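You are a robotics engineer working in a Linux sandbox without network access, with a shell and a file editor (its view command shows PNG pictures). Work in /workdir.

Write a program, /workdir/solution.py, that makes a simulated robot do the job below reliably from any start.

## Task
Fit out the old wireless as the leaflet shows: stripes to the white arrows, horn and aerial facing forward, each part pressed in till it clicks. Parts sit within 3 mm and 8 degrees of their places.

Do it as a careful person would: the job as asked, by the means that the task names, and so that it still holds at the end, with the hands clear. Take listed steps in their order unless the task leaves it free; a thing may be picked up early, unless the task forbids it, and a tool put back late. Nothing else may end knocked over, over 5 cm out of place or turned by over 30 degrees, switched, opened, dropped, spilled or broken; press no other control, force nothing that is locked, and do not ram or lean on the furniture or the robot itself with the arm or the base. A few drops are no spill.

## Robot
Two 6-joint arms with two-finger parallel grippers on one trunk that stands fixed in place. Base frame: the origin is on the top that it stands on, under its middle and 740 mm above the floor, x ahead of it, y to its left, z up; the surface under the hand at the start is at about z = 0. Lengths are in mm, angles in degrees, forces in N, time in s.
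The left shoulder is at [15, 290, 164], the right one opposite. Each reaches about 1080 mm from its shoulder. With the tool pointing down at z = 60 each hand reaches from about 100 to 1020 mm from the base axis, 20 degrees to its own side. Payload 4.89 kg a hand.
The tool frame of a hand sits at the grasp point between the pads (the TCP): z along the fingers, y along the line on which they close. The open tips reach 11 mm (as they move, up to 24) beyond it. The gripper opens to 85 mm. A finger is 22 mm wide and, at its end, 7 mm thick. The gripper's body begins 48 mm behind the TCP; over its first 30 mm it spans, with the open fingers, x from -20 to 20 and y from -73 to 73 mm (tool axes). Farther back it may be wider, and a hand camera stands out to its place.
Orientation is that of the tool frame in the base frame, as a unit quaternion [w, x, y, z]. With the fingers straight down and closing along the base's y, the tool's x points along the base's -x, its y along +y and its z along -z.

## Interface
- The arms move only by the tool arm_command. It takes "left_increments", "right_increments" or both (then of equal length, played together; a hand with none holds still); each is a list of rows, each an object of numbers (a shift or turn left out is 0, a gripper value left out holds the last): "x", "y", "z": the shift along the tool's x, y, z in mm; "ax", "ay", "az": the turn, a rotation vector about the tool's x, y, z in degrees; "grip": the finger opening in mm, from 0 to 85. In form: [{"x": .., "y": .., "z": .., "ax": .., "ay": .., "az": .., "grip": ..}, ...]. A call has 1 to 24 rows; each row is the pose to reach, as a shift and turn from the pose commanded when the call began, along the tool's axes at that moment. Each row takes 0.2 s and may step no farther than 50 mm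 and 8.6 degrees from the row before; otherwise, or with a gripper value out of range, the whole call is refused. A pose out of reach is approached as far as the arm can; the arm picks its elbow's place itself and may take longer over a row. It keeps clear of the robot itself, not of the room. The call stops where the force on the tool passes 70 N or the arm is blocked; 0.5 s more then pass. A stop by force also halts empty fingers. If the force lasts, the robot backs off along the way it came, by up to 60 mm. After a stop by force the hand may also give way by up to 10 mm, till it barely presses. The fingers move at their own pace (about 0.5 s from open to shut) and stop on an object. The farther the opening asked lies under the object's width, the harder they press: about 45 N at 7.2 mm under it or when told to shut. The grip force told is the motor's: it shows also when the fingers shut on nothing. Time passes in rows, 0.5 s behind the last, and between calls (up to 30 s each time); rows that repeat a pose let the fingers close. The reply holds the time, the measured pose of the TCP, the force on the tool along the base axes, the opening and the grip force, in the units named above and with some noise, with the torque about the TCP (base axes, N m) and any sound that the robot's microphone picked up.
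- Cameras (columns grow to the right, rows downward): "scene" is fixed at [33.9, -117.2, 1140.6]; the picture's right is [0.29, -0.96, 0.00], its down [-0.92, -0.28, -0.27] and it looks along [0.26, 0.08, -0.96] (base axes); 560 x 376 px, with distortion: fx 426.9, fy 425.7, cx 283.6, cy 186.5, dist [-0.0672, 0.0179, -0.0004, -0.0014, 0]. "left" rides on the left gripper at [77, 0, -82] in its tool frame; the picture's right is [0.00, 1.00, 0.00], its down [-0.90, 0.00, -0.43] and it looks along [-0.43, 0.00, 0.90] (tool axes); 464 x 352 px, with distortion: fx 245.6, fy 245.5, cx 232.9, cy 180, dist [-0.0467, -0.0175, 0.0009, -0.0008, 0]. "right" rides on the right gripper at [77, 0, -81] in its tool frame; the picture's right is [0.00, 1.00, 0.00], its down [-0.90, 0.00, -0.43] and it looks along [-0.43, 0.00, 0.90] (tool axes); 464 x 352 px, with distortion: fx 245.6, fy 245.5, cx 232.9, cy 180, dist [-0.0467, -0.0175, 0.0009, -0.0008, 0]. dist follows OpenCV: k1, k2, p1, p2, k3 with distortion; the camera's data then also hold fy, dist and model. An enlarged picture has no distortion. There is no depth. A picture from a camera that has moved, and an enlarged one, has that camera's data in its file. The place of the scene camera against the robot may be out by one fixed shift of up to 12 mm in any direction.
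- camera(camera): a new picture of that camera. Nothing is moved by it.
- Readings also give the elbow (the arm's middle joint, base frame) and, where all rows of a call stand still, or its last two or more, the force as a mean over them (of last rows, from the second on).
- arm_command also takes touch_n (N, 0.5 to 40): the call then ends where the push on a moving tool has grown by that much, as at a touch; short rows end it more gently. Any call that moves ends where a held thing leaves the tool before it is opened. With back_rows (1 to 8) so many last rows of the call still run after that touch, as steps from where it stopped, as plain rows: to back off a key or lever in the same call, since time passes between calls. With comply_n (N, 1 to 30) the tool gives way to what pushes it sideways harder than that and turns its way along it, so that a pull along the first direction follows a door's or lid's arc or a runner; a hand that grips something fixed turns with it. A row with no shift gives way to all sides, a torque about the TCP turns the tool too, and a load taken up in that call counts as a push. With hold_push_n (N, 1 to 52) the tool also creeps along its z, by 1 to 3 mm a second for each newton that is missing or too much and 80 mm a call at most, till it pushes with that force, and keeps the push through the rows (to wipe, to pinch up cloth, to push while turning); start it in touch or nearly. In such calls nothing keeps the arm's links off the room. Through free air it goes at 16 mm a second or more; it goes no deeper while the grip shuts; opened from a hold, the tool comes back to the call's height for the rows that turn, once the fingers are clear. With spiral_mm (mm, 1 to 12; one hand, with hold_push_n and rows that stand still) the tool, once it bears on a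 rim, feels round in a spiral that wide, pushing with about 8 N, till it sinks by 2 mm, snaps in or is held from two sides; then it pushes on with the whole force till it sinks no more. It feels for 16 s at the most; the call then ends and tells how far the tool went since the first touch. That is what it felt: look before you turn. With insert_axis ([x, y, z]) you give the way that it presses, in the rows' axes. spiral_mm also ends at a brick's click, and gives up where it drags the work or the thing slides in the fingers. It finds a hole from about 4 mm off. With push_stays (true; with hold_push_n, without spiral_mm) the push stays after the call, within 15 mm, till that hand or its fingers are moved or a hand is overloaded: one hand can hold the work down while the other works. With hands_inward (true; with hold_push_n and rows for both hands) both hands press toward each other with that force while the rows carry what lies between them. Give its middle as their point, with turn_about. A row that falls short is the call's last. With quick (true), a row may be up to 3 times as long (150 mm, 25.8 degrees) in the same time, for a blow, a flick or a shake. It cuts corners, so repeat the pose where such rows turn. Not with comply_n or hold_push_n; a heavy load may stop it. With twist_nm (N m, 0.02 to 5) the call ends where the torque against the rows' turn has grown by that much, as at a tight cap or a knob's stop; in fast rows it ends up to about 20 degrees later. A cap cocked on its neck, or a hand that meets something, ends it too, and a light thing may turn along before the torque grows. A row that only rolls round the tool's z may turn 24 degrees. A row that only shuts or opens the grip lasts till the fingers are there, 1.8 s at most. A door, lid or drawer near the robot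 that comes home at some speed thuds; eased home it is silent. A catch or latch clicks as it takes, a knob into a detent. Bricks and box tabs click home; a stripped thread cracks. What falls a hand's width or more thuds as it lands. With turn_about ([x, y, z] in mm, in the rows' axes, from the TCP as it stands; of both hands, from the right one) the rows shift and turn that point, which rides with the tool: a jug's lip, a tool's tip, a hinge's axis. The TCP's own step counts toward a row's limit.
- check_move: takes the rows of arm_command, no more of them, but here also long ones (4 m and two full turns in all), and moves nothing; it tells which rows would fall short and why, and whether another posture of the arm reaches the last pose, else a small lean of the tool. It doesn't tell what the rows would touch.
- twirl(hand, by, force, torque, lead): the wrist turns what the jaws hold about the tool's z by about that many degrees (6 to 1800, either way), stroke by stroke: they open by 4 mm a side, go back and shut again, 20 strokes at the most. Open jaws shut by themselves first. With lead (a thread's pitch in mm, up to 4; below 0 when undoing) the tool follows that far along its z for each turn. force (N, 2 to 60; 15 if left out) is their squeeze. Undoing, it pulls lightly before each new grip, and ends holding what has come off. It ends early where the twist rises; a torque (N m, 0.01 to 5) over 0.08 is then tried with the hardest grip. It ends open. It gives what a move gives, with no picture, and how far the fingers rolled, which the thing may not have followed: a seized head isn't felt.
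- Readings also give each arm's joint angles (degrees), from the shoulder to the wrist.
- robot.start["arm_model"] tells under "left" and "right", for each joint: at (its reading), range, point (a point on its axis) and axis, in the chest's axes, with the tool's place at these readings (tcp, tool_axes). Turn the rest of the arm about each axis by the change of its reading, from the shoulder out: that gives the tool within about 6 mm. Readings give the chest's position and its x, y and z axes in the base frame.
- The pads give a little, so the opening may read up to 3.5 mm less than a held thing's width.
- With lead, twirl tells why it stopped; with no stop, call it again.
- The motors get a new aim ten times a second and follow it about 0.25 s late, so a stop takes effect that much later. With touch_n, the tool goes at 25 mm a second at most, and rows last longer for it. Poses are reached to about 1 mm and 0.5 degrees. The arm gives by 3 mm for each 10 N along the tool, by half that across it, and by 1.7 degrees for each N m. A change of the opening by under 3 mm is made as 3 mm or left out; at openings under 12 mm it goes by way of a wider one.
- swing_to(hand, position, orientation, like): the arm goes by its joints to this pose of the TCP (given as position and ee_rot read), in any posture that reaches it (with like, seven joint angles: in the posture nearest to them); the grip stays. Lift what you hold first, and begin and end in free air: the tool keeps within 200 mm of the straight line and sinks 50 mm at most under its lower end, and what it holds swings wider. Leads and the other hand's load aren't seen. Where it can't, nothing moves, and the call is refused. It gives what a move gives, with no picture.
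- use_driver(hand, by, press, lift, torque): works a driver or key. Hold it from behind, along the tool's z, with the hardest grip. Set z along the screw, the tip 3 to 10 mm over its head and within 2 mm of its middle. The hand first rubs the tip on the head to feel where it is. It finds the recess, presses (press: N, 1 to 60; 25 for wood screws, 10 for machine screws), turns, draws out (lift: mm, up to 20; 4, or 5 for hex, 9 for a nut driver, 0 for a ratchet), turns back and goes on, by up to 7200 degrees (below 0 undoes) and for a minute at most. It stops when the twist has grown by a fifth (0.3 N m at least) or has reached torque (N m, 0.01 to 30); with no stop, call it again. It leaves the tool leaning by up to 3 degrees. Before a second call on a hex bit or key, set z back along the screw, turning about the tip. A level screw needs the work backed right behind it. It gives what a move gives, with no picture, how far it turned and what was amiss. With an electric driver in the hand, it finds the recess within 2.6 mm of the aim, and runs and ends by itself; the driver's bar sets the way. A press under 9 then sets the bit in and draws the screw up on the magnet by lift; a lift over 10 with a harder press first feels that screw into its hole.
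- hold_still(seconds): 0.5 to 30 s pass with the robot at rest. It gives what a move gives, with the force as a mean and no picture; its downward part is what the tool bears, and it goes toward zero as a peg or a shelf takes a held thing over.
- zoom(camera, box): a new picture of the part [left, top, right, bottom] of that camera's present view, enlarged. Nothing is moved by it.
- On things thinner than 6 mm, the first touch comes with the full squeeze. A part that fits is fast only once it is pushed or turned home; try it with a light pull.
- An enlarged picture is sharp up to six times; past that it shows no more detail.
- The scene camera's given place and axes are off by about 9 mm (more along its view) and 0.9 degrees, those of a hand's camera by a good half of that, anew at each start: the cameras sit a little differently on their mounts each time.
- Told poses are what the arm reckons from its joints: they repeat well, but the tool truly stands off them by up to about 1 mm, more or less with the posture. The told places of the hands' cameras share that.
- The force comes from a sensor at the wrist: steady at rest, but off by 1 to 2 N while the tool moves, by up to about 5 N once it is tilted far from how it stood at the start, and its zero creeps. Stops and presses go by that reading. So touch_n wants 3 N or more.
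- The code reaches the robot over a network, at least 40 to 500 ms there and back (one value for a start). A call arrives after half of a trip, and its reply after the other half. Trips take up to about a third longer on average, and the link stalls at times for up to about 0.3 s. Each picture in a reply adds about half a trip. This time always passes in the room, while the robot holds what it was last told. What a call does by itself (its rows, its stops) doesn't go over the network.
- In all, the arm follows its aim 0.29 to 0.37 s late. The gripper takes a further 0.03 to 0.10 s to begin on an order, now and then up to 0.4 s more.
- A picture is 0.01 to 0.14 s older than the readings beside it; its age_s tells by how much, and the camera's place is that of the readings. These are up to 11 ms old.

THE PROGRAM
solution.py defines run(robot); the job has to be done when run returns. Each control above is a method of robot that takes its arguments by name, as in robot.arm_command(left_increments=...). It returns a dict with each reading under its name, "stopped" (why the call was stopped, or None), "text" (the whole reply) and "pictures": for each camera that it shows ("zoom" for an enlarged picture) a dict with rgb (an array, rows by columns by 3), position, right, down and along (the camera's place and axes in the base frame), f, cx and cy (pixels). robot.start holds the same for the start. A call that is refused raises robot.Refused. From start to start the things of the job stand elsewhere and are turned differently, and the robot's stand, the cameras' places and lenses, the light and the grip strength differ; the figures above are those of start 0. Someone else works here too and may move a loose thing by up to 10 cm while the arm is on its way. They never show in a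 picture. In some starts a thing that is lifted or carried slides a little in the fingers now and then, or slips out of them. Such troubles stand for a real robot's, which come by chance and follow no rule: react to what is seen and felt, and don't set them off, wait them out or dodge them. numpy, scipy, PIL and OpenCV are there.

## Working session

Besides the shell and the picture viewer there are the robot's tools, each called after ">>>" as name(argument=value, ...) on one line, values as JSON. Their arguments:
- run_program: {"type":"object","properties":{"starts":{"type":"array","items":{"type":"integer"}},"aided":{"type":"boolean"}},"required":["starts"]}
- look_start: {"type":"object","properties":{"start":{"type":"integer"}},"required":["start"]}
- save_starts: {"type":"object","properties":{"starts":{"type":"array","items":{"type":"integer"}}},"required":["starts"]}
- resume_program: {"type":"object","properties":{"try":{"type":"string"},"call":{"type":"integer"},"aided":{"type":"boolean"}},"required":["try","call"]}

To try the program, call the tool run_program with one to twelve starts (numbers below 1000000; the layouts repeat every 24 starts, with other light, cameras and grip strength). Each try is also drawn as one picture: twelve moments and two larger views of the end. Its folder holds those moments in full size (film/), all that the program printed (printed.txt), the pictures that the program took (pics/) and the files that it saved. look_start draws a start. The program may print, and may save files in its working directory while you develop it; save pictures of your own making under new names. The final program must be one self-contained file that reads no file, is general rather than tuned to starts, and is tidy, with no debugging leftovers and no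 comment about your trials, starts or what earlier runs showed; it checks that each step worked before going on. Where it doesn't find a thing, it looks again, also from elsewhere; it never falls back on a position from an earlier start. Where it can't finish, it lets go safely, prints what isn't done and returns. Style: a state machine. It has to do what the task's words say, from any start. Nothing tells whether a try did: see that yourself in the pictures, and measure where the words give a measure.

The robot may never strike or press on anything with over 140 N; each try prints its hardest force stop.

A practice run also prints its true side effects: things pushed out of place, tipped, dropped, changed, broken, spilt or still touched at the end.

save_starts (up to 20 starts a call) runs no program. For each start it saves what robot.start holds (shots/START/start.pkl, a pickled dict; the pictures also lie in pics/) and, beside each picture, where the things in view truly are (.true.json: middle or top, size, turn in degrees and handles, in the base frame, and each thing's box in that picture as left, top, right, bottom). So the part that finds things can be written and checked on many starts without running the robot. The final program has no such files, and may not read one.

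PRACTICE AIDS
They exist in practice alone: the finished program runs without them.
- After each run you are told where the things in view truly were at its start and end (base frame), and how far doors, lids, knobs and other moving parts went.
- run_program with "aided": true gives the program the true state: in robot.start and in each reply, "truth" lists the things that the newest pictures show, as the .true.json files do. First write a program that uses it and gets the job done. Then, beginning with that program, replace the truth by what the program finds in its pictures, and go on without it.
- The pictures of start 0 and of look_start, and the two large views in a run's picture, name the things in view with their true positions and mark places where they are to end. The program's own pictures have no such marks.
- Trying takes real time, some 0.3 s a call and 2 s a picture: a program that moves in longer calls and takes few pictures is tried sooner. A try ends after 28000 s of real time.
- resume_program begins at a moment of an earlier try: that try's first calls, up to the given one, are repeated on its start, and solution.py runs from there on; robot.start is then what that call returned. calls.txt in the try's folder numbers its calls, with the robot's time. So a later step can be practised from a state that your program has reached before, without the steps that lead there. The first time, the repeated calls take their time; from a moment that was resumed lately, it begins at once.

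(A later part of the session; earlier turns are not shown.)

```bash
cd /workdir && cat src/m_job.py
```

```text
# ---------------------------------------------------------------- the job

SETBACKS = 14
STEPS_A_PART = 240
AWKWARD = 7.5
ENTERED = 9.3
PRESSES = (30.0, 52.0)


class Fitter:
    """The state machine: each state is a method that does one step, checks it and gives the next state."""

    def __init__(self, robot):
        self.parts, self.boards, self.cloths = list_parts(), list_boards(), Cloths()
        self.set = Thing("set", set_shape())
        self.leaflet = Thing("leaflet", leaflet_shape(620), np.eye(4))
        self.unseen = Thing("unseen", unseen_shape(212), np.eye(4), opaque=False)
        self.world = World([self.set, self.leaflet, self.unseen, *self.boards, *self.parts, self.cloths])
        self.rig = Rig(robot, self.world)
        self.sight = Sight(self.rig, self.set, self.cloths)
        self.part = self.grasp = self.meeting = self.stirred = None
        self.setbacks, self.steps, self.handovers, self.shunned = 0, 0, 0, []

    def run(self):
        state = self.find_set
        while state:
            state = self.step(state)

    def step(self, state):
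        """Runs one state; after a setback, gives the state that deals with it."""
        self.steps += 1
        try:
            following = state()
        except (Setback, self.rig.robot.Refused) as trouble:
            print(f"{self.part.name if self.part else 'The wireless'}: {trouble}")
            (self.part or self).setbacks += 1
            following = {self.give_up: self.finish, self.finish: self.report}.get(state, self.recover if self.part else state)
        worn_out = (self.part or self).setbacks > SETBACKS or self.steps > STEPS_A_PART
        return self.give_up if worn_out and following not in (self.release, self.finish, self.report, None) else following

    @property
    def carrier(self):
        return next((hand for hand in self.rig.hands if hand.load), None)

    @property
    def due(self):
        """The parts of the leaflet's first open step."""
        open_parts = [part for part in self.parts if part.seat is None]
        return [part for part in open_parts if part.step == open_parts[0].step]

    def seats(self):
        """The poses in which the part may sit in the first of its sockets that is free; none before its turn."""
        taken = [part.seat for part in self.parts if part.seat is not None]
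        free = [seat for seat in self.part.seats if all(gap(seat, other)[0] > 5 for other in taken)]
        return [self.set.place @ seat for seat in free if gap(seat, free[0])[0] < 5 and self.part in self.due]

    def seat(self):
        return min(self.seats(), key=lambda seat: gap(seat, self.grasp.seat)[1])

    def map_cloths(self, views):
        self.cloths.update(views, self.parts, [self.set, self.leaflet, *self.boards])

    # -- finding

    def find_set(self):
        self.set.place = calibrate(self.rig, locate_set(self.rig))
        return self.survey

    def survey(self):
        """Finds the boards, then the tall parts, and then the others."""
        views = self.sight.sweep(CELLS)
        search_boards(views, self.boards, self.world)
        if any(board.place is None for board in self.boards):
            raise Setback("a board is not to be seen")
        self.leaflet.shape, self.leaflet.place = leaflet_shape(245), shift(y=self.boards[1].place[1, 3])
        self.map_cloths(views)
        for kinds, top in ((("horn", "aerial"), 212), (("coil", "valve", "knob"), 112)):
            self.unseen.shape = unseen_shape(top)
            for count in (6, 16):
                missing = [part for kind in kinds for part in self.parts if part.kind == kind and part.place is None]
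                if missing and count > 6:
                    views += self.sight.sweep(CELLS, 1, 320)
                for part in sorted(missing, key=lambda part: part.name == "radio valve"):
                    self.sight.find(part, views, count=count)
        self.map_cloths(views)
        self.unseen.place = None
        return self.choose

    def choose(self):
        """Takes up a part of the leaflet's first open step."""
        self.part = min(self.due, key=lambda part: part.setbacks + (part.place is None), default=None)
        if not self.part:
            return self.finish
        if self.stirred is not None:
            return self.review
        return self.seek if self.part.place is None else self.examine

    def review(self):
        """Looks again at what lies round a spot where things may have been stirred."""
        point, self.stirred = self.stirred, None
        views = self.sight.sweep_round(point)
        for part in self.parts:
            if part.seat is None and part.place is not None and np.linalg.norm((part.middle - point)[:2]) < 130:
                place, quality = rematch(part, part.place, views, self.world.standing([part]), (6, 3.5, 2.5))
                if quality > SURE:
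                    part.place = place
                else:
                    self.sight.find(part, views, part.middle[:2] - 120, part.middle[:2] + 120)
        self.map_cloths(views)
        return self.choose

    def seek(self):
        """Looks for the part where it was last, and then all over the table."""
        part, sight = self.part, self.sight
        if not any(sight.find_near(part, point) for point in part.traces[::-1][:2]):
            views = sight.sweep(CELLS + FAR_CELLS)
            search_boards(views, self.boards, self.world)
            if not sight.find(part, views, top=130.0, count=16):
                part.setbacks += 2
                raise Setback("it is not to be seen")
        return self.examine

    def examine(self):
        """Measures the part from close by and plans how to take it."""
        part = self.part
        place, quality = self.sight.study(part, part.place)
        if quality < PROBABLE:
            part.lose()
            return self.seek
        if part.kind == "valve":
            place = self.sight.seek_stripe(part, place, self.sight.close_views, self.rig.hands)
        if part.kind == "aerial" and place[0, 1] < 0:
            # Its two faces are alike; the one toward the robot counts as its front.
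            place = place @ turn(Z, 180)
        part.place = place
        self.grasp = plan_pick(self.world, self.rig.hands, part, place, self.seats(), self.shunned)
        return self.pick if self.grasp and (self.grasp.cost < AWKWARD or part.setbacks > 1) else self.push

    # -- taking

    def push(self):
        """Pushes a part that is hemmed in out into the open."""
        plan = plan_push(self.world, self.rig.hands, self.part, self.cloths)
        if not plan or self.part.setbacks % 4 == 3:
            return self.pick if self.grasp else self.make_room
        hand, begin, end = plan
        self.rig.grip(hand, 0)
        self.rig.travel(hand, shift(z=STANDOFF) @ begin, [begin, end])
        self.last_look(hand)
        self.stirred = self.part.middle
        stop = self.rig.glide(hand, begin, 5, touch_n=6) or self.rig.glide(hand, end, 4, touch_n=8)
        if not stop or gap(hand.tool, begin)[0] > 10:
            self.part.place = shift(*(hand.tool[:3, 3] - begin[:3, 3]) * (0.8, 0.8, 0)) @ self.part.place
        self.rig.glide(hand, blend(hand.tool, begin, 0.1), 4, touch_n=10)
        self.rig.glide(hand, shift(z=STANDOFF) @ hand.tool, 8, touch_n=15)
        raise Setback("it had to be pushed clear first")

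    def make_room(self):
        """Takes away a part that hems this one in; failing that, lets the fingers shove in beside it."""
        part, hands = self.part, self.rig.hands
        loose = [other for other in self.parts if other is not part and other.seat is None and other.place is not None]
        hindrance = find_hindrance(self.world, hands, part, loose) if part in self.due and part.setbacks < 6 else None
        if hindrance:
            part.setbacks += 1
            self.part = hindrance
            return self.examine
        for depth in (1, 3, 7, 15):
            with self.world.giving_way([*loose, self.cloths], depth, 1.0):
                self.grasp = plan_pick(self.world, hands, part, part.place, self.seats(), self.shunned)
            if self.grasp:
                return self.pick
        raise Setback("the fingers have no room round it")

    def last_look(self, hand):
        """Makes sure, with the camera of the hand that is about to touch it, that the part still lies there."""
        part, others = self.part, self.world.standing([self.part])
        views = [self.sight.own_view(hand, part, part.place), *self.sight.close_views]
        place, _ = match(part, part.place, views, others, (4, 2.5, 1.5), wobbles=[0.1] + [0.9 if v.hand is hand else 1.6 for v in views[1:]])
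        if match(part, place, views[:1], others, (2,))[1] < LIKELY or np.linalg.norm(apply(place, part.shape.middle) - part.middle) > 5:
            raise Setback("it is no longer where it was")
        part.place = surfaced(part, place, self.world)

    def close_on(self, grasp, place):
        """Brings the open hand round the part at this place and shuts it; gives how the part then sits in it."""
        hand, site = grasp.hand, grasp.site
        goal = grasp.tool(place)
        self.part.unsettle()
        self.rig.glide(hand, grasp.tool(place, 42), 6, touch_n=8)
        self.rig.glide(hand, goal, 5, touch_n=7)
        if gap(hand.tool, goal)[0] < 2.8:
            self.rig.grip(hand, site.width - 14)
            if self.rig.holds(hand, site):
                hold = inv(hand.tool) @ place
                return shift(y=-apply(hold, site.at)[1]) @ hold
            self.rig.grip(hand, grasp.opening)
        self.shunned.append(goal)
        self.rig.glide(hand, hand.tool @ shift(*grasp.way * STANDOFF), 6, touch_n=20)
        raise Setback("the fingers did not get hold of it")

    def pick(self):
        part, grasp, hand = self.part, self.grasp, self.grasp.hand
        goal = grasp.tool(part.place)
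        self.rig.grip(hand, grasp.opening)
        self.rig.travel(hand, grasp.tool(part.place, STANDOFF), [goal, shift(z=STANDOFF) @ goal])
        self.last_look(hand)
        self.stirred, place = part.middle, part.place
        hand.hold = self.close_on(grasp, place)
        if self.rig.glide(hand, shift(z=STANDOFF) @ hand.tool, 6, touch_n=40):
            self.let_go(hand, grasp.way)
            raise Setback("it did not come up with the hand")
        hand.load, hand.site, self.handovers = part, grasp.site, 0
        part.lose()
        self.rig.check_load(hand)
        if grasp.cost < AWKWARD and part in self.due:
            self.stirred = None
        return self.inspect if part in self.due else self.set_aside

    def let_go(self, hand, way, spare=RELEASE):
        """Opens the fingers a little and draws them back along a way in the tool's frame."""
        self.rig.grip(hand, hand.width + 1 + spare)
        self.rig.glide(hand, hand.tool @ shift(*way * STANDOFF), 6, touch_n=20)

    def set_aside(self):
        self.put_down(self.carrier)
        return self.choose

    def inspect(self):
        """Sees whether the part sits in the hand as it should."""
        hand, part = self.carrier, self.part
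        quality = self.sight.track(hand, [self.sight.own_view(hand, part, hand.tool @ hand.hold)])
        return self.decide if quality > PROBABLE and part.doubt < UNKNOWN else self.scrutinise

    def scrutinise(self):
        """Holds the part out, and measures it with both cameras."""
        hand, part, sight = self.carrier, self.part, self.sight
        self.hold_out(hand)
        views = [sight.own_view(hand, part, hand.tool @ hand.hold)]
        views.append(sight.side_view(hand, views))
        if sight.track(hand, views) < PROBABLE:
            views.append(sight.side_view(hand, views))
            if sight.track(hand, views) < LIKELY:
                return self.lay_down
        if part.doubt:
            hand.hold = inv(hand.tool) @ sight.seek_stripe(part, hand.tool @ hand.hold, views, [hand.other])
        return self.decide

    def hold_out(self, hand):
        """Holds the load over the middle of the table, with its front where the other camera can see it."""
        tools = MEETINGS[(MEETINGS[:, 2, 3] < 310) & (MEETINGS[:, 2, 2] < -0.3)]
        q, ok = hand.arm.joints(tools)
        costs = np.abs(q - hand.q) @ JOINT_MM / 600 + (tools @ hand.hold)[:, :3, 1] @ unit(Z - hand.other.arm.side * Y) + 9 * ~ok
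        best = np.argsort(costs)[:60]
        for k in best[self.world.clearance(hand, q[best], hand.other.arm.tucked) > TRAVEL_GAP][:1]:
            self.rig.travel(hand, tools[k])

    def decide(self):
        """Settles which hand sets the part in."""
        hand = self.carrier
        self.grasp, self.meeting = plan_carry(self.world, self.part, Grasp(hand, hand.site, hand.hold), self.seats(), HANDOVER_COST * (1 + 2 * self.handovers))
        if not self.grasp:
            return self.lay_down
        return self.carry if self.grasp.hand is hand else self.hand_over

    def hand_over(self):
        part, giver, grasp, taker = self.part, self.carrier, self.grasp, self.grasp.hand
        planned = giver.hold
        self.rig.grip(taker, grasp.opening)
        self.rig.travel(giver, self.meeting @ inv(planned), [self.meeting @ inv(planned) @ shift(z=-STANDOFF)])
        self.rig.travel(taker, grasp.tool(giver.tool @ planned, STANDOFF + 15))
        views = [self.sight.own_view(hand, part, giver.tool @ planned) for hand in (giver, taker)]
        if self.sight.track(giver, views) < LIKELY:
            raise Setback("it cannot be made out in the hand")
        place = match(part, giver.tool @ giver.hold, views, (), (4, 2.5, 1.5), sway=(3, 3, 3, 0.3, 0.3, 0.01), wobbles=(2.0, 0.15))[0]
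        far, wide = gap(giver.hold @ inv(grasp.hold), planned @ inv(grasp.hold))
        if far > 12 or wide > 12 or (far > 1.5 and not crossings(part, Grasp(giver, giver.site, giver.hold), [grasp])):
            return self.decide
        hold = self.close_on(grasp, place)
        taker.load, taker.site, taker.hold, giver.load = part, grasp.site, hold, None
        self.handovers += 1
        self.rig.grip(giver, giver.site.width + 9)
        self.rig.glide(giver, giver.tool @ shift(z=-STANDOFF - 15), 7, touch_n=15)
        self.rig.check_load(taker)
        return self.inspect

    # -- setting in

    def hover(self, hand, height=HOVER):
        return shift(z=self.part.plunge + height) @ self.seat() @ inv(hand.hold)

    def carry(self):
        """Brings the part over its socket, by way of a look at the set from higher up."""
        hand = self.carrier
        q, ok = hand.arm.joints(self.hover(hand, 100))
        if gap(hand.tool, self.hover(hand))[0] > 60:
            if ok[0] and self.world.clearance(hand, q, hand.other.arm.tucked)[0] > 5:
                self.rig.travel(hand, self.hover(hand, 100), [self.hover(hand)])
            if not self.sight.follow_set(hand):
                self.sight.relocate_set()
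            if not np.less(gap(self.seat(), self.grasp.seat), (8, 5)).all():
                return self.decide
        self.rig.travel(hand, self.hover(hand), [self.seat() @ inv(hand.hold)])
        return self.align

    def align(self):
        """Measures the part against the set's marks as it hangs over its socket."""
        hand, part, sight = self.carrier, self.part, self.sight
        own_marks = sight.follow_set(hand)
        views = [sight.own_view(hand, part, hand.tool @ hand.hold)]
        for front in (0.7, 4.0):
            views.append(sight.side_view(hand, views, front))
            quality = sight.track(hand, views, 0.004)
            if quality > PROBABLE and not part.doubt:
                break
        self.rig.check_load(hand)
        if quality < LIKELY or part.doubt:
            raise Setback("it cannot be made out in the hand")
        if not own_marks and not any(view.corrected for view in views):
            sight.relocate_set()
        return self.press if np.less(gap(hand.tool, self.hover(hand)), (6, 6)).all() else self.decide

    def height(self, hand):
        """How far the load is above its seat."""
        return (hand.tool @ hand.hold)[2, 3] - self.seat()[2, 3]

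    def bear_down(self, hand, newtons, rows, **options):
        """Presses the load down along its socket."""
        self.rig.command(hand, rows, hold_push_n=newtons, insert_axis=(-hand.tool[2, :3]).tolist(), **options)

    def press_hard(self, hand):
        """Presses ever harder till there is a click, and eases off again."""
        for newtons in PRESSES:
            self.bear_down(hand, newtons, [{}] * 6)
            if self.rig.clicks:
                break
        self.bear_down(hand, 2.0, [{}] * 6)

    def press(self):
        """Lowers the part into its socket and presses till it clicks."""
        hand, part = self.carrier, self.part
        home = self.seat() @ inv(hand.hold)
        self.rig.make_way(hand, hand.arm.joints(np.array([home, home @ shift(*self.grasp.way * STANDOFF)]))[0])
        self.rig.glide(hand, shift(z=part.plunge + 5) @ home, 4, touch_n=8)
        self.rig.clicks = 0
        self.rig.glide(hand, shift(z=-1) @ home, 3, touch_n=5)
        if self.height(hand) > part.plunge + 6:
            raise Setback("something is in its way")
        if self.height(hand) > ENTERED:
            self.bear_down(hand, 25.0, [{}] * 3, spiral_mm=4.0)
        if not self.rig.clicks and self.height(hand) < ENTERED:
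            self.press_hard(hand)
        if not self.rig.clicks and self.height(hand) > 4:
            hand.site.toll += 1
            raise Setback("it did not go into its socket")
        return self.release

    def release(self):
        hand, part = self.carrier, self.part
        part.place = self.seat()
        part.seat, hand.load, self.world.reserve = inv(self.set.place) @ part.place, None, 0.0
        self.let_go(hand, self.grasp.way)
        return self.check

    def check(self):
        """Makes sure that the part has stayed in its socket."""
        part, others = self.part, self.world.standing([self.part])

        def seated(views):
            place, quality = match(part, part.place, views, others, (3, 1.5), sway=(2, 2, 2, 2, 2, 0.01 if part.kind == "valve" else 5))
            return quality * (np.linalg.norm(apply(place, part.shape.middle) - part.middle) < 4 and gap(place, part.place)[1] < 8)

        if seated([self.sight.own_view(self.grasp.hand, part, part.place)]) < PROBABLE:
            place, quality = self.sight.study(part, part.place)
            if seated(self.sight.close_views) < max(LIKELY, quality - 0.15):
                part.seat, part.place = None, place
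                raise Setback("it does not sit right in its socket")
        if not self.rig.clicks:
            return self.thumb
        self.steps = 0
        return self.choose

    def thumb(self):
        """Presses a part that stands in its socket, but has not clicked, from above with shut fingers."""
        part = self.part
        seat, part.seat = part.seat, None
        hand, touch = plan_thumb(self.world, self.rig.hands, part)
        self.rig.grip(hand, 0)
        self.rig.travel(hand, shift(z=STANDOFF) @ touch, [touch])
        self.rig.glide(hand, shift(z=-5) @ touch, 4, touch_n=5)
        if gap(hand.tool, touch)[0] < 8:
            self.press_hard(hand)
        self.rig.glide(hand, shift(z=STANDOFF) @ hand.tool, 8, touch_n=20)
        if not self.rig.clicks:
            raise Setback("it did not click home")
        part.seat, self.steps = seat, 0
        return self.choose

    # -- setbacks and the end

    def recover(self):
        """Draws the hands clear, and goes on with the part that is held or else afresh."""
        self.rig.wait()
        self.part.unsettle()
        hand = self.carrier
        if hand and not (hand.squeeze > 8 and hand.width > 3):
            self.part.traces.append(apply(hand.tool @ hand.hold, self.part.shape.middle))
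            hand.load = hand = None
        for each in self.rig.hands:
            if self.world.clearance(each, each.q, each.other.arm.tucked)[0] < 8:
                self.rig.glide(each, shift(z=35) @ each.tool, 6, touch_n=40)
        if hand:
            return self.scrutinise if self.rig.holds(hand, hand.site) else self.lay_down
        return self.choose

    def put_down(self, hand):
        """Lays the hand's load on a bare spot of the table."""
        part, goal = hand.load, plan_rest(self.world, hand, self.boards)
        if goal is None:
            raise Setback("there is no room to lay it down")
        hand.site = Site(hand.site.at, hand.site.axis, hand.width + 1)
        self.rig.travel(hand, shift(z=STANDOFF) @ goal, [goal])
        self.rig.glide(hand, goal, 4, touch_n=4)
        part.place, hand.load = hand.tool @ hand.hold, None
        self.let_go(hand, hand.tool[2, :3], 11)

    def lay_down(self):
        self.put_down(self.carrier)
        raise Setback("it had to be laid down to be taken anew")

    def give_up(self):
        """Lays down what is held, at worst straight below."""
        hand = self.carrier
        if hand:
            try:
                self.put_down(hand)
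            except Setback:
                self.rig.glide(hand, shift(z=-hand.tool[2, 3]) @ hand.tool, 4, touch_n=4)
                hand.load = None
                self.let_go(hand, -Z, 11)
        return self.finish

    def finish(self):
        for hand in self.rig.hands:
            self.rig.send_to_rest(hand, hand.other.balls()[None])
        return self.report

    def report(self):
        missing = [part.name for part in self.parts if part.seat is None]
        print("Not fitted: " + ", ".join(missing) if missing else "The wireless is fitted out.")


def run(robot):
    Fitter(robot).run()
```

```bash
cd /workdir && cat src/k_plan.py
```

```text
# ---------------------------------------------------------------- planning grasps

DEPTHS = (5.0, 10.0, 13.5, 16.5, 19.5)
HOVER = 12.0
STANDOFF = 55.0
RUNS = (8, 17, 27, 40, STANDOFF)
RELEASE = 5.0
HANDOVER_COST = 1.6
REGRASP_COST = 9.0


class Grasp:
    """A hand's grip on a site, with the part's pose in the tool frame.

    The hand comes or goes at this opening along way (tool frame); seat is where this grip can set the part in."""

    def __init__(self, hand, site, hold, cost=0.0, opening=None, way=-Z, seat=None):
        self.hand, self.site, self.hold, self.cost, self.way, self.seat = hand, site, hold, cost, way, seat
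        self.opening = site.width + 12 if opening is None else opening

    def tool(self, place, back=0.0):
        return place @ inv(self.hold) @ shift(*self.way * back)


def moved(tools, offsets):
    tools = tools.copy()
    tools[..., :3, 3] += offsets
    return tools


def swept(tools, ways, width, runs=RUNS):
    return np.concatenate([place_balls(moved(tools, ways * run), hand_balls(width)) for run in runs], 1)


def pinch(gaps, scale):
    """A cost that grows as a gap closes, and is endless where there is none."""
    return np.where(gaps > 0, 2.0 * np.exp(-np.maximum(gaps, 0) / scale), np.inf)


def site_grasps(part, site, up):
    """Tool poses in the part's frame at which the fingers close on the site alone, and their costs.

    Among them are those that close square to up."""
    base = frame(-site.axis, np.cross(site.axis, up + (1e-3, 2e-3, 0)), site.at) if site.round else frame(-Z, site.axis, site.at)
    rolls = np.array([turn(Z, roll) for roll in range(0, 360, 15 if site.round else 180)])
    pitches = np.array([turn(Y, pitch) for pitch in np.arange(-180, 180, 7.5)])
    tools = (base @ rolls[:, None, None] @ pitches[:, None] @ np.array([shift(z=-depth) for depth in DEPTHS])).reshape(-1, 4, 4)
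    balls = place_balls(tools, hand_balls(site.width))
    costs = site.cost + ((np.resize(DEPTHS, len(tools)) - 5) / 12) ** 3 + pinch(part.shape.gap(np.eye(4), balls[:, PAD_BALLS:]), 0.7)
    usable = np.isfinite(costs) & (part.shape.gap(np.eye(4), balls[:, :PAD_BALLS]) > -1.6)
    return tools[usable], costs[usable]


def free_ways(world, part, place, tools, width, opening, margin):
    """How the open hand best leaves the part at this place from each tool pose, and the cost of the tight spots on that way."""
    shut, wide = place_balls(tools, hand_balls(width)), place_balls(tools, hand_balls(opening))
    costs = pinch(np.minimum(world.room(shut, [part]) - 0.6, world.room(wide, [part]) - margin), 2.2)
    live = np.flatnonzero(np.isfinite(costs))
    costs[live] += 0.5 * pinch(world.room(wide[live, PAD_BALLS:], [part]) - 1.5, 4)
    ways, best = np.zeros((len(tools), 3)), np.full(len(tools), np.inf)
    for extra, way in ((0.0, -tools[live, :3, 2]), (0.05, np.tile(Z, (len(live), 1)))):
        balls = swept(tools[live], way, opening)
        cost = extra + 0.5 * pinch(world.room(balls, [part]) - margin, 2.2) + pinch(part.shape.gap(place, balls) - 0.3, 0.7)
        better = cost < best[live]
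        best[live[better]], ways[live[better]] = cost[better], way[better]
    return costs + best, ways


def arm_costs(world, hand, stations, width):
    """The cost of the arm's postures at stacks of tool poses that it passes one after the other."""
    solved = [hand.arm.joints(tools) for tools in stations]
    ok = np.all([ok & (np.abs(q - solved[0][0]).max(1, initial=0) < 45) for q, ok in solved], 0)
    costs = np.where(ok, 0.0, np.inf)
    if ok.any():
        gaps = np.min([world.arm_room(hand, q[ok], hand_balls(width)[PAD_BALLS:], hand.other.arm.tucked) for q, _ in solved], 0)
        slack = np.min([np.minimum(q[ok] - hand.arm.range[:, 0], hand.arm.range[:, 1] - q[ok]).min(1) for q, _ in solved], 0)
        costs[ok] = 0.5 * pinch(gaps - 2, 10) + 0.5 * pinch(slack - 3, 8)
    return costs


def by_cost(grasps):
    return sorted((grasp for grasp in grasps if np.isfinite(grasp.cost)), key=lambda grasp: grasp.cost)


def pick_grasps(world, hands, part, place):
    """The grasps that can take the part from this place, best first."""
    found = []
    for site in part.sites:
        grasps, costs = site_grasps(part, site, place[2, :3])
        tools = place @ grasps
        costs += (angle(-tools[:, :3, 2], Z) / 70) ** 2 + 1.2 * np.abs(tools[:, 2, 1])
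        tools, costs = tools[tools[:, 2, 2] < -0.25], costs[tools[:, 2, 2] < -0.25]
        wide, narrow = (free_ways(world, part, place, tools, site.width, min(site.width + spare, 85), 0.6) for spare in (13, 6))
        tight = narrow[0] + 0.8 < wide[0]
        costs += np.where(tight, narrow[0] + 0.8, wide[0])
        live = np.isfinite(costs)
        tools, costs, ways, spares = tools[live], costs[live], np.where(tight[:, None], narrow[1], wide[1])[live], np.where(tight, 6, 13)[live]
        costs += 0.5 * pinch(world.room(swept(tools, Z, site.width, RUNS[1::2]), [part]) - 0.6, 2.2)
        for hand in hands:
            totals = costs + arm_costs(world, hand, [tools, moved(tools, STANDOFF * ways), moved(tools, STANDOFF * Z)], site.width)
            found += [Grasp(hand, site, inv(tools[k]) @ place, totals[k], min(site.width + spares[k], 85), ways[k] @ tools[k, :3, :3])
                      for k in np.argsort(totals)[:400]]
    return by_cost(found)


def seat_grasps(world, part, seats, grasps):
    """Those of the grasps that can set the part into one of the seats, with that seat and their way out, best first."""
    found, rise = [], (part.plunge + HOVER) * Z
    for hand, site in dict.fromkeys((grasp.hand, grasp.site) for grasp in grasps if grasp.site.firm):
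        group = [grasp for grasp in grasps if grasp.hand is hand and grasp.site is site]
        local = inv(np.array([grasp.hold for grasp in group]))
        base = np.array([grasp.cost for grasp in group]) + (angle(-local[:, :3, 2], Z) / 45) ** 2 + np.abs(local[:, 2, 1]) + site.toll
        if part.kind == "valve":
            base += 0.5 * (angle((local @ CAMERA)[:, :3, 3] * (1, 1, 0), -Y) > 55)
        for seat in seats:
            k = np.argsort(base)[:min((local[:, 2, 2] < 0.05).sum(), 1500 // len(seats))]
            costs = base[k] + arm_costs(world, hand, [seat @ local[k], moved(seat @ local[k], rise)], site.width)
            k, costs = k[np.isfinite(costs)], costs[np.isfinite(costs)]
            tight, ways = free_ways(world, part, seat, seat @ local[k], site.width, site.width + RELEASE, -0.6)
            k, costs, ways = (v[np.isfinite(tight)] for v in (k, costs + tight, ways))
            tools = seat @ local[k]
            costs += 0.5 * pinch(world.room(swept(tools, rise, site.width, (-0.06, 0.35, 0.7, 1.0)), [part]) - 0.3, 2.2)
            costs += 0.3 * arm_costs(world, hand, [moved(tools, STANDOFF * ways)], site.width)
            found += [Grasp(hand, site, group[i].hold, cost, site.width + RELEASE, way @ tool[:3, :3], seat) for i, cost, way, tool in zip(k, costs, ways, tools)]
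    return by_cost(found)


def taker_grasps(world, hand, part, seats, up):
    """The grasps with which this hand could set the part in, were it handed over."""
    return seat_grasps(world, part, seats, [Grasp(hand, site, hold, cost) for site in part.sites if site.firm
                                            for tools, costs in [site_grasps(part, site, up)] for hold, cost in zip(inv(tools), costs)])


def crossings(part, giver, takers):
    """Those of the takers' grasps that can come and close while the giver holds the part, and let it go; best first."""
    found, tool = [], inv(giver.hold)[None]
    holding, leaving = place_balls(tool, hand_balls(giver.site.width)), swept(tool, -tool[:, :3, 2], giver.site.width + 9, (0, *RUNS))
    for site in part.sites if part.shape.gap(np.eye(4), leaving)[0] > -0.5 else ():
        group = [taker for taker in takers if taker.site is site and angle(taker.hold[2, :3], giver.hold[2, :3]) > 55][:500]
        tools = inv(np.reshape([taker.hold for taker in group], (-1, 4, 4)))
        k = np.flatnonzero(ball_gap(place_balls(tools, hand_balls(site.width)), holding) > 2.2)[:60]
        coming = swept(tools[k], -tools[k, :3, 2], site.width + 11, (0, *RUNS))
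        gaps = np.minimum(ball_gap(coming, holding), ball_gap(place_balls(tools[k], hand_balls(site.width)), leaving) + 1)
        costs = pinch(gaps - 2.2, 2.5) + pinch(part.shape.gap(np.eye(4), coming) - 0.5, 1.0)
        found += [Grasp(group[i].hand, site, group[i].hold, group[i].cost + cost, site.width + 11, seat=group[i].seat) for i, cost in zip(k, costs)]
    return by_cost(found)


MEETINGS = np.array([shift(x, y, z) @ frame(-slant(bearing, lean), X) @ turn(Z, roll)
                     for x, y, z in ((400, 0, 230), (400, 0, 300), (450, 90, 300), (450, -90, 300), (350, 0, 380), (470, 0, 400))
                     for lean in (10, 30, 50, 70, 90) for bearing in range(0, 360, 30) for roll in range(0, 360, 30)])


def meeting(world, part, giver, taker):
    """A place in free air at which the part can pass from one grasp to the other, or None."""
    places = MEETINGS @ giver.hold
    solved = [grasp.hand.arm.joints(grasp.tool(places, back)) for back in (0, STANDOFF + 15) for grasp in (giver, taker)]
    k = np.flatnonzero(np.all([ok & (np.abs(q - solved[i % 2][0]).max(1) < 35) for i, (q, ok) in enumerate(solved)], 0))
    slack = np.min([np.minimum(q[k] - g.hand.arm.range[:, 0], g.hand.arm.range[:, 1] - q[k]).min(1, initial=99) for (q, _), g in zip(solved, 2 * (giver, taker))], 0)
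    costs = pinch(slack, 10) + places[k, 2, 3] / 300 + (np.abs(solved[0][0][k] - giver.hand.q) @ JOINT_MM) / 2500
    order = np.argsort(costs)[:160]
    k, costs, bodies = k[order], costs[order], []
    for grasp, (q, _) in zip(2 * (giver, taker), solved):
        hand, ends = grasp.hand, np.concatenate([hand_balls(grasp.site.width + 11), place_balls(grasp.hold[None], part.balls[::4])[0]])
        costs += pinch(world.clearance(hand, q[k], hand.other.arm.tucked, ends) - TRAVEL_GAP + 4, 6)
        bodies.append((np.concatenate(hand.arm.link_balls(q[k]), 1), place_balls(hand.arm.tools(q[k]), hand_balls(85)[PAD_BALLS:])))
    for i, j in ((0, 1), (1, 0), (0, 3), (3, 0), (2, 1), (1, 2)):
        costs += 0.3 * pinch(ball_gap(bodies[i][0], np.concatenate(bodies[j], 1)) - 14, 15)
    return places[k[costs.argmin()]] if np.isfinite(costs).any() else None


def plan_pick(world, hands, part, place, seats, shunned=()):
    """The best grasp for taking the part, with the cost of all that it takes to bring it into one of the seats.

    It is set in by the same hand, or after a handover, or else after it has been laid down and taken anew."""
    picks = pick_grasps(world, hands, part, place)
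    for pick in picks:
        pick.cost += sum(1.5 for tool in shunned if np.less(gap(tool, pick.tool(place)), (12, 12)).all())
    picks, pairs = by_cost(picks), []
    if not picks or not seats:
        return next(iter(picks), None)
    best, cost = picks[0], picks[0].cost + REGRASP_COST
    for direct in seat_grasps(world, part, seats, picks)[:1]:
        best, cost = next(pick for pick in picks if pick.hold is direct.hold), direct.cost
    for hand in hands:
        mine = [pick for pick in picks if pick.hand is hand and pick.cost + HANDOVER_COST + 0.8 < cost]
        takers = taker_grasps(world, hand.other, part, seats, place[2, :3]) if mine else []
        for site in part.sites:
            for pick in [pick for pick in mine if pick.site is site][:10]:
                pairs += [(pick.cost + taker.cost + HANDOVER_COST, pick, taker) for taker in crossings(part, pick, takers)[:1]]
    for total, pick, taker in sorted(pairs, key=lambda pair: pair[0])[:8]:
        if total < cost and meeting(world, part, Grasp(pick.hand, pick.site, pick.hold), taker) is not None:
            best, cost = pick, total
    best.cost = cost
    return best


def find_hindrance(world, hands, part, loose):
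    """The loose part whose removal best frees this one, and that can itself be taken; or None."""
    options = []
    for other in loose:
        if other.shape.gap(other.place, place_balls(part.place[None], part.balls))[0] < 25:
            with world.giving_way([other], 99):
                freed = pick_grasps(world, hands, part, part.place)[:1]
            options += [(a.cost + b.cost, other) for a in freed for b in pick_grasps(world, hands, other, other.place)[:1]]
    return min(options, key=lambda option: option[0], default=(0, None))[1]


def plan_push(world, hands, part, cloths):
    """A push with shut fingers that brings a hemmed-in part into the open: the hand and its poses before and after, or None."""
    place, middle, options = part.place, part.middle, []
    body = place_balls(shift(z=2.5)[None] @ place, part.balls)
    halo = np.array([(*(middle + 0.6 * (apply(place, site.at) - middle) + (site.width / 2 + 13) * slant(bearing, 90) + 6 * Z), 9)
                     for site in part.sites for bearing in range(0, 360, 30)])

    def tightness(balls, skip):
        return pinch(world.room(balls, [*skip, cloths]) - 0.5, 2.2) + np.clip(-world.room(balls, skip) / 5, 0, 2)

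    for bearing in heading(place[:3, 2]) + np.arange(0, 360, 180 if part.kind == "valve" else 30):
        way, runs = slant(bearing, 90), np.arange(0, 85, 6.0)
        gaps = world.room(body + np.c_[runs[:, None] * way, 0 * runs][:, None], [part, cloths])
        free = np.cumprod(gaps > min(gaps[0], 0) - 2.5).astype(bool) & (runs > 10)
        line = middle - np.arange(0, 2 * part.shape.reach)[:, None] * way
        rear = line[np.flatnonzero(part.shape.distance(apply(inv(place), line)) < 4).max(initial=0)]
        tools = np.array([frame(-slant(toward, lean), way, rear - 13 * way - 5 * Z) @ turn(Z, roll) @ shift(z=-tip_reach(0))
                          for toward, lean in [(0, 0), *((b, a) for b in bearing + np.arange(0, 360, 45) for a in (15, 30))] for roll in range(0, 360, 90)])
        costs = tightness(swept(tools, Z, 0, (0, *RUNS)), []) + (angle(-tools[:, :3, 2], Z) / 40) ** 2
        for run in runs[free][::-2]:
            ends = moved(tools, (run + 10) * way)
            room = np.minimum(world.room(halo[:, None] + (*(run * way), 0), [part]), 6).mean()
            totals = costs + tightness(swept(tools, way, 0, np.linspace(0, run + 10, 5)), [part]) - room + run / 60
            for hand in hands if np.all(np.abs(middle + run * way - (400, 0, 0))[:2] < (240, 520)) else ():
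                total = totals + arm_costs(world, hand, [tools, ends, moved(tools, STANDOFF * Z)], 0)
                options.append((total.min(), hand, tools[total.argmin()], ends[total.argmin()]))
    best = min(options, key=lambda option: option[0], default=(np.inf,))
    return best[1:] if np.isfinite(best[0]) else None


def plan_thumb(world, hands, part):
    """The hand and the pose at which its shut fingers touch the top of an upright part, straight over its foot."""
    line = np.arange(part.shape.high[2], 0, -1)[:, None] * Z
    top = apply(part.place, line[(part.shape.distance(line) < 0.5).argmax()])
    tools = np.array([frame(-slant(bearing, lean), X, top) @ turn(Z, roll) @ shift(z=-tip_reach(0))
                      for bearing, lean in [(0, 0), *((b, 15) for b in range(0, 360, 45))] for roll in range(0, 360, 30)])
    costs = pinch(world.room(swept(tools, Z, 0, (0, *RUNS)), [part]) - 1, 3) + angle(-tools[:, :3, 2], Z) / 15
    costs = np.array([costs + arm_costs(world, hand, [tools, moved(tools, STANDOFF * Z)], 0) for hand in hands])
    if not np.isfinite(costs).any():
        raise Setback("its top is out of reach")
    return hands[costs.min(1).argmin()], tools[costs.min(0).argmin()]


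def plan_rest(world, hand, boards):
    """A tool pose at which the hand's load lies as low as it can on a bare spot of a board or of the table between them, or None."""
    part, fingers = hand.load, hand_balls(hand.site.width + 12)
    middle, corners = apply(hand.hold, part.shape.skin_at.mean(0)), apply(hand.hold, part.shape.corners)
    downs = slant(*np.mgrid[0:360:10, 0:86:5].reshape(2, -1))
    depths = np.maximum((corners @ downs.T).max(0), (fingers[:, :3] @ downs.T + fingers[:, 3:]).max(0) + 2)
    falls = depths - downs @ middle + angle(downs, Z) / 30 + 20 * (part.kind == "knob") * (downs @ hand.hold[:3, 2])
    disc = np.array([(*(r * slant(bearing, 90) + 50 * Z), 50) for r in (0, part.shape.reach - 20) for bearing in range(0, 360, 45)])
    right, left = sorted(board.place[1, 3] for board in boards)
    spots = np.concatenate([level_grid((180, right), (601, left), 0, 30.0).reshape(-1, 3)]
                           + [apply(board.place, level_grid((-60, -90), (61, 91), 12, 30.0).reshape(-1, 3)) for board in boards])
    cramped = np.minimum(*(world.room(disc * scale + np.c_[spots, np.full(len(spots), -2)][:, None]) for scale in ((1, 1, 1, 1), (1.5, 1.5, 0.3, 0.3)))) < 0
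    yaws, load = np.array([turn(Z, yaw) for yaw in range(0, 360, 30)]), place_balls(hand.hold[None], part.balls)[0]
    for k in np.argsort(falls)[:60:3]:
        level = shift(z=depths[k] - downs[k] @ middle) @ inv(frame(-downs[k], Y, middle))
        tools = moved(np.tile(yaws @ level, (len(spots), 1, 1)), np.repeat(spots, len(yaws), 0))
        costs = 3 * np.repeat(cramped, len(yaws)) + np.linalg.norm(tools[:, :3, 3] - (420, 0, 0), axis=1) / 300
        clear = world.room(place_balls(moved(tools, 12 * Z), load)) > 9
        tools, costs = tools[clear], costs[clear] + arm_costs(world, hand, [tools[clear], moved(tools[clear], STANDOFF * Z)], hand.site.width)
        tools, costs = tools[np.argsort(costs)[:300]], np.sort(costs)[:300]
        costs += pinch(world.room(swept(tools, Z, hand.site.width + 12, (0, *RUNS[1::2]))) - 1, 2.2)
        if np.isfinite(costs).any():
            return tools[costs.argmin()]
    return None


def plan_carry(world, part, held, seats, handover_cost):
    """The best grasp for setting in a part that is held: the present one, or one of the other hand with the place to meet."""
    best, place = next(iter(seat_grasps(world, part, seats, [held])), None), None
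    if not best or best.cost > handover_cost + 1.2:
        takers = crossings(part, held, taker_grasps(world, held.hand.other, part, seats, held.hold[1, :3]))
        for taker in takers[:40:4]:
            if not best or taker.cost + handover_cost < best.cost:
                place = meeting(world, part, held, taker)
                if place is not None:
                    return taker, place
    return best, None
```

```bash
cd /workdir && cat src/c_parts.py && cat t52.py && cat dbg.py && sed -n 1,200p ev.py | grep -n "^def " 
```

```text
UNKNOWN = 180


class Thing:
    """Something on the table; its place is None while it is not known."""

    def __init__(self, name, shape, place=None, opaque=True):
        self.name, self.shape, self.place, self.opaque, self.holes = name, shape, place, opaque, []

    @property
    def middle(self):
        return apply(self.place, self.shape.middle)


class Site:
    """Where a part may be gripped: across its axis if it is round, else along it; only a firm site can press the part home.

    Any grip on it has its cost, and pressing by it the toll besides."""

    def __init__(self, at, axis, width, round=True, firm=True, cost=0.0, toll=0.0):
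        self.at, self.axis, self.width, self.round = np.array(at, float), unit(axis), width, round
        self.firm, self.cost, self.toll = firm, cost, toll


class Part(Thing):
    """A part with its seats in the set's frame, the length of its way into them and its grip sites.

    It is looked for by its keys, patches of one colour (colour, middle, radius),
    and rests with one of the directions ups of its own frame pointing up.
    A valve's outline doesn't tell its front: doubt is the angle by which that may be off."""

    def __init__(self, kind, name, shape, keys, ups, seats, plunge, sites):
        super().__init__(name, shape)
        self.kind, self.keys, self.ups, self.seats, self.plunge, self.sites = kind, keys, ups, seats, plunge, sites
        self.step = name if kind == "valve" else kind
        self.balls, self.seat, self.traces, self.setbacks = shape.balls(), None, [], 0
        self.doubt = UNKNOWN if kind == "valve" else 0

    def unsettle(self):
        """Notes that the part may have been rolled a little."""
        self.doubt = max(self.doubt, 15 * (self.kind == "valve"))

    def lose(self):
        """Forgets the part's place, but for a trace at which to begin looking."""
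        self.traces.append(self.middle)
        self.place = None


def list_parts():
    """The parts in the leaflet's order."""
    def valve(name, shape, bulb, xs):
        sites = [Site((0, 0, 69), Z, 34.6), Site((0, 0, 60), Z, 33.6, firm=False, cost=0.3), Site((0, 0, 24), Z, 26, firm=False),
                 Site((0, 0, 42), Z, 30, firm=False, cost=1.0)]
        return Part("valve", name, shape, [("brown", (0, 0, 24), 11), (bulb, (0, 0, 66), 15)], (X, Z), [shift(x, 58, -11) for x in xs], 25, sites)

    def coil(colour, radius, x):
        centre = (0, 0, 26 + radius)
        sites = [Site((0, 0, 9 + 2 * radius), Y, 15.2, round=False), Site(centre, Y, 2 * radius, cost=0.6),
                 Site((0, 0, 17), X, 32, round=False, firm=False)]
        return Part("coil", colour + " coil", coil_shape(colour, radius), [(colour, centre, 0.8 * radius)], (Y, Z, X),
                    [shift(x, 0, -12) @ turn(Z, a) for a in (0, 180)], 12, sites)

    def knob(name, radius, xs):
        flats = [Site((0, 0, 14), way, 1.58 * radius, round=False) for way in slant(range(15, 180, 30), 90)]
        return Part("knob", name, knob_shape(radius), [("red", (0, -0.4 * radius, 22), 4), ("cream", (0, 0, 19), 0.8 * radius)], (Z, *slant(range(0, 360, 60), 28)),
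                    [shift(x, -58, 0.5) for x in xs], 11.5, flats)

    chrome = valve_shape("steel")
    horn_sites = [Site((0, 0, 32), Z, 32), Site((0, 30, 84), (0, 0.55, 0.83), 18, toll=2.5), Site((0, 37, 104), Z, 21, toll=2.5)]
    aerial_sites = [Site((0, 0, 170), Y, 10, round=False), Site((0, 0, 36), Z, 22, cost=0.5)]
    return [*(valve("radio valve", chrome, "steel", (-78, -26, 26)) for _ in range(3)),
            valve("output valve", valve_shape("blue"), "blue", (78,)),
            coil("red", 24, -90), coil("yellow", 28, 0), coil("green", 32, 90),
            knob("large knob", 22, (0,)), knob("small knob", 16, (-100, 100)), knob("small knob", 16, (-100, 100)),
            Part("horn", "horn", horn_shape(), [("black", (0, 0, 32), 13), ("brass", (0, -10, 125), 32)], (Y, X, -X, Z, X + Y, Y - X), [shift(-137.5, 58, 2)], 20, horn_sites),
            Part("aerial", "aerial", aerial_shape(), [("red", (0, 0, 140), 36)], (Z, Y), [shift(137.5, 58, 2)], 20, aerial_sites)]


def list_boards():
    """The two boards, each with the holes (kind of part, place of its foot) in which parts may stand."""
    valves = Thing("valve board", board_shape([(0, 25, 65, 20, 26), (0, 100, 65, 20, 26), (50, -85, 20, 20, 36)]))
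    valves.holes = [("valve", (x, y, 15.5)) for x in (-40, 40) for y in (25, 100)] + [("horn", (50, -85, 16))]
    coils = Thing("coil board", board_shape([(0, 0, 115, 14, 26), (0, 100, 20, 20, 36)]))
    coils.holes = [("coil", (x, 0, 14)) for x in (-75, 0, 75)] + [("aerial", (0, 100, 16))]
    return [valves, coils]
from ev import *
import time
for f,ns in (('runs/017_start0',(204,227,257,334,382)),('runs/017_start3',(259,264)),('runs/017_start10',(199,227)),('runs/017_start6',(199,))):
    S=pickle.load(open(f+'/states.pkl','rb'))
    for e in load(f):
        if e['name']=='study' and e['n'] in ns:
            F=restore(f,min(k for k in S if k>=e['n'])); part=F.part; p=surfaced(part,e['after'],F.world); t=truth(f,e['n'],'valve',apply(p,part.shape.middle)); part.place=p
            t0=time.time(); g=plan_pick(F.world,F.rig.hands,part,p,F.seats()); pl=plan_push(F.world,F.rig.hands,part,F.cloths)
            with F.world.giving_way([],1,1.0): g2=plan_pick(F.world,F.rig.hands,part,p,F.seats())
            print(f[-7:],e['n'],[(apply(x,part.shape.middle)-t['centre']).round(1).tolist()+[round(angle(x[:3,2],Z))] for x in (e['after'],p)],t['tilt'],'grasp',g and (round(g.cost,1),part.sites.index(g.site)),'brush',g2 and (round(g2.cost,1),part.sites.index(g2.site)),'push',pl and (pl[2]-pl[1])[:2,3].round(),round(time.time()-t0))
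from dev import *
import ev
def parts_of(W,hand,q,others=None):
    q=np.atleast_2d(q); upper,fore,wrist=hand.arm.link_balls(q); ends=place_balls(hand.arm.tools(q),hand.end_balls()); others=hand.other.balls() if others is None else others; own=np.concatenate([upper,np.broadcast_to(hand.arm.column,(len(upper),4,4))],1)
    A=np.concatenate([upper,fore,wrist,ends],1)
    return {k:v.round().tolist() for k,v in dict(ends=W.room(ends),links=W.room(np.concatenate([fore,wrist],1))-6,sh=W.shoulder_room(hand,q[:,0]),floor=(wrist[...,2]-wrist[...,3]).min(1)-LINK_FLOOR,mast=ball_gap(A,MAST[None])-6-W.reserve,col=ball_gap(A,hand.other.arm.column[None])-17,other=ball_gap(A,others[None])-6,own=ball_gap(np.concatenate([wrist[:,2:],ends],1),own)-10,fore=ball_gap(ends,fore)+4,allows=hand.arm.allows(q)*1.).items()}
4:def load(folder):
10:def getcalls(folder):
13:def base(folder):
17:def evviews(folder,e):
24:def others(e): return [(SHAPES[n],p) for n,p in e['others']]
25:def truth(folder,n,kind,near):
30:def show(folder,ns,out='o.png',size=320,cols=4,which='after'):
37:def sheet(ims,out='o.png',cols=4):
40:def restore(folder,n):
57:def runviews(f,ks):
68:def crops(views,P,radius=40,size=200,cols=6,most=24):
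```

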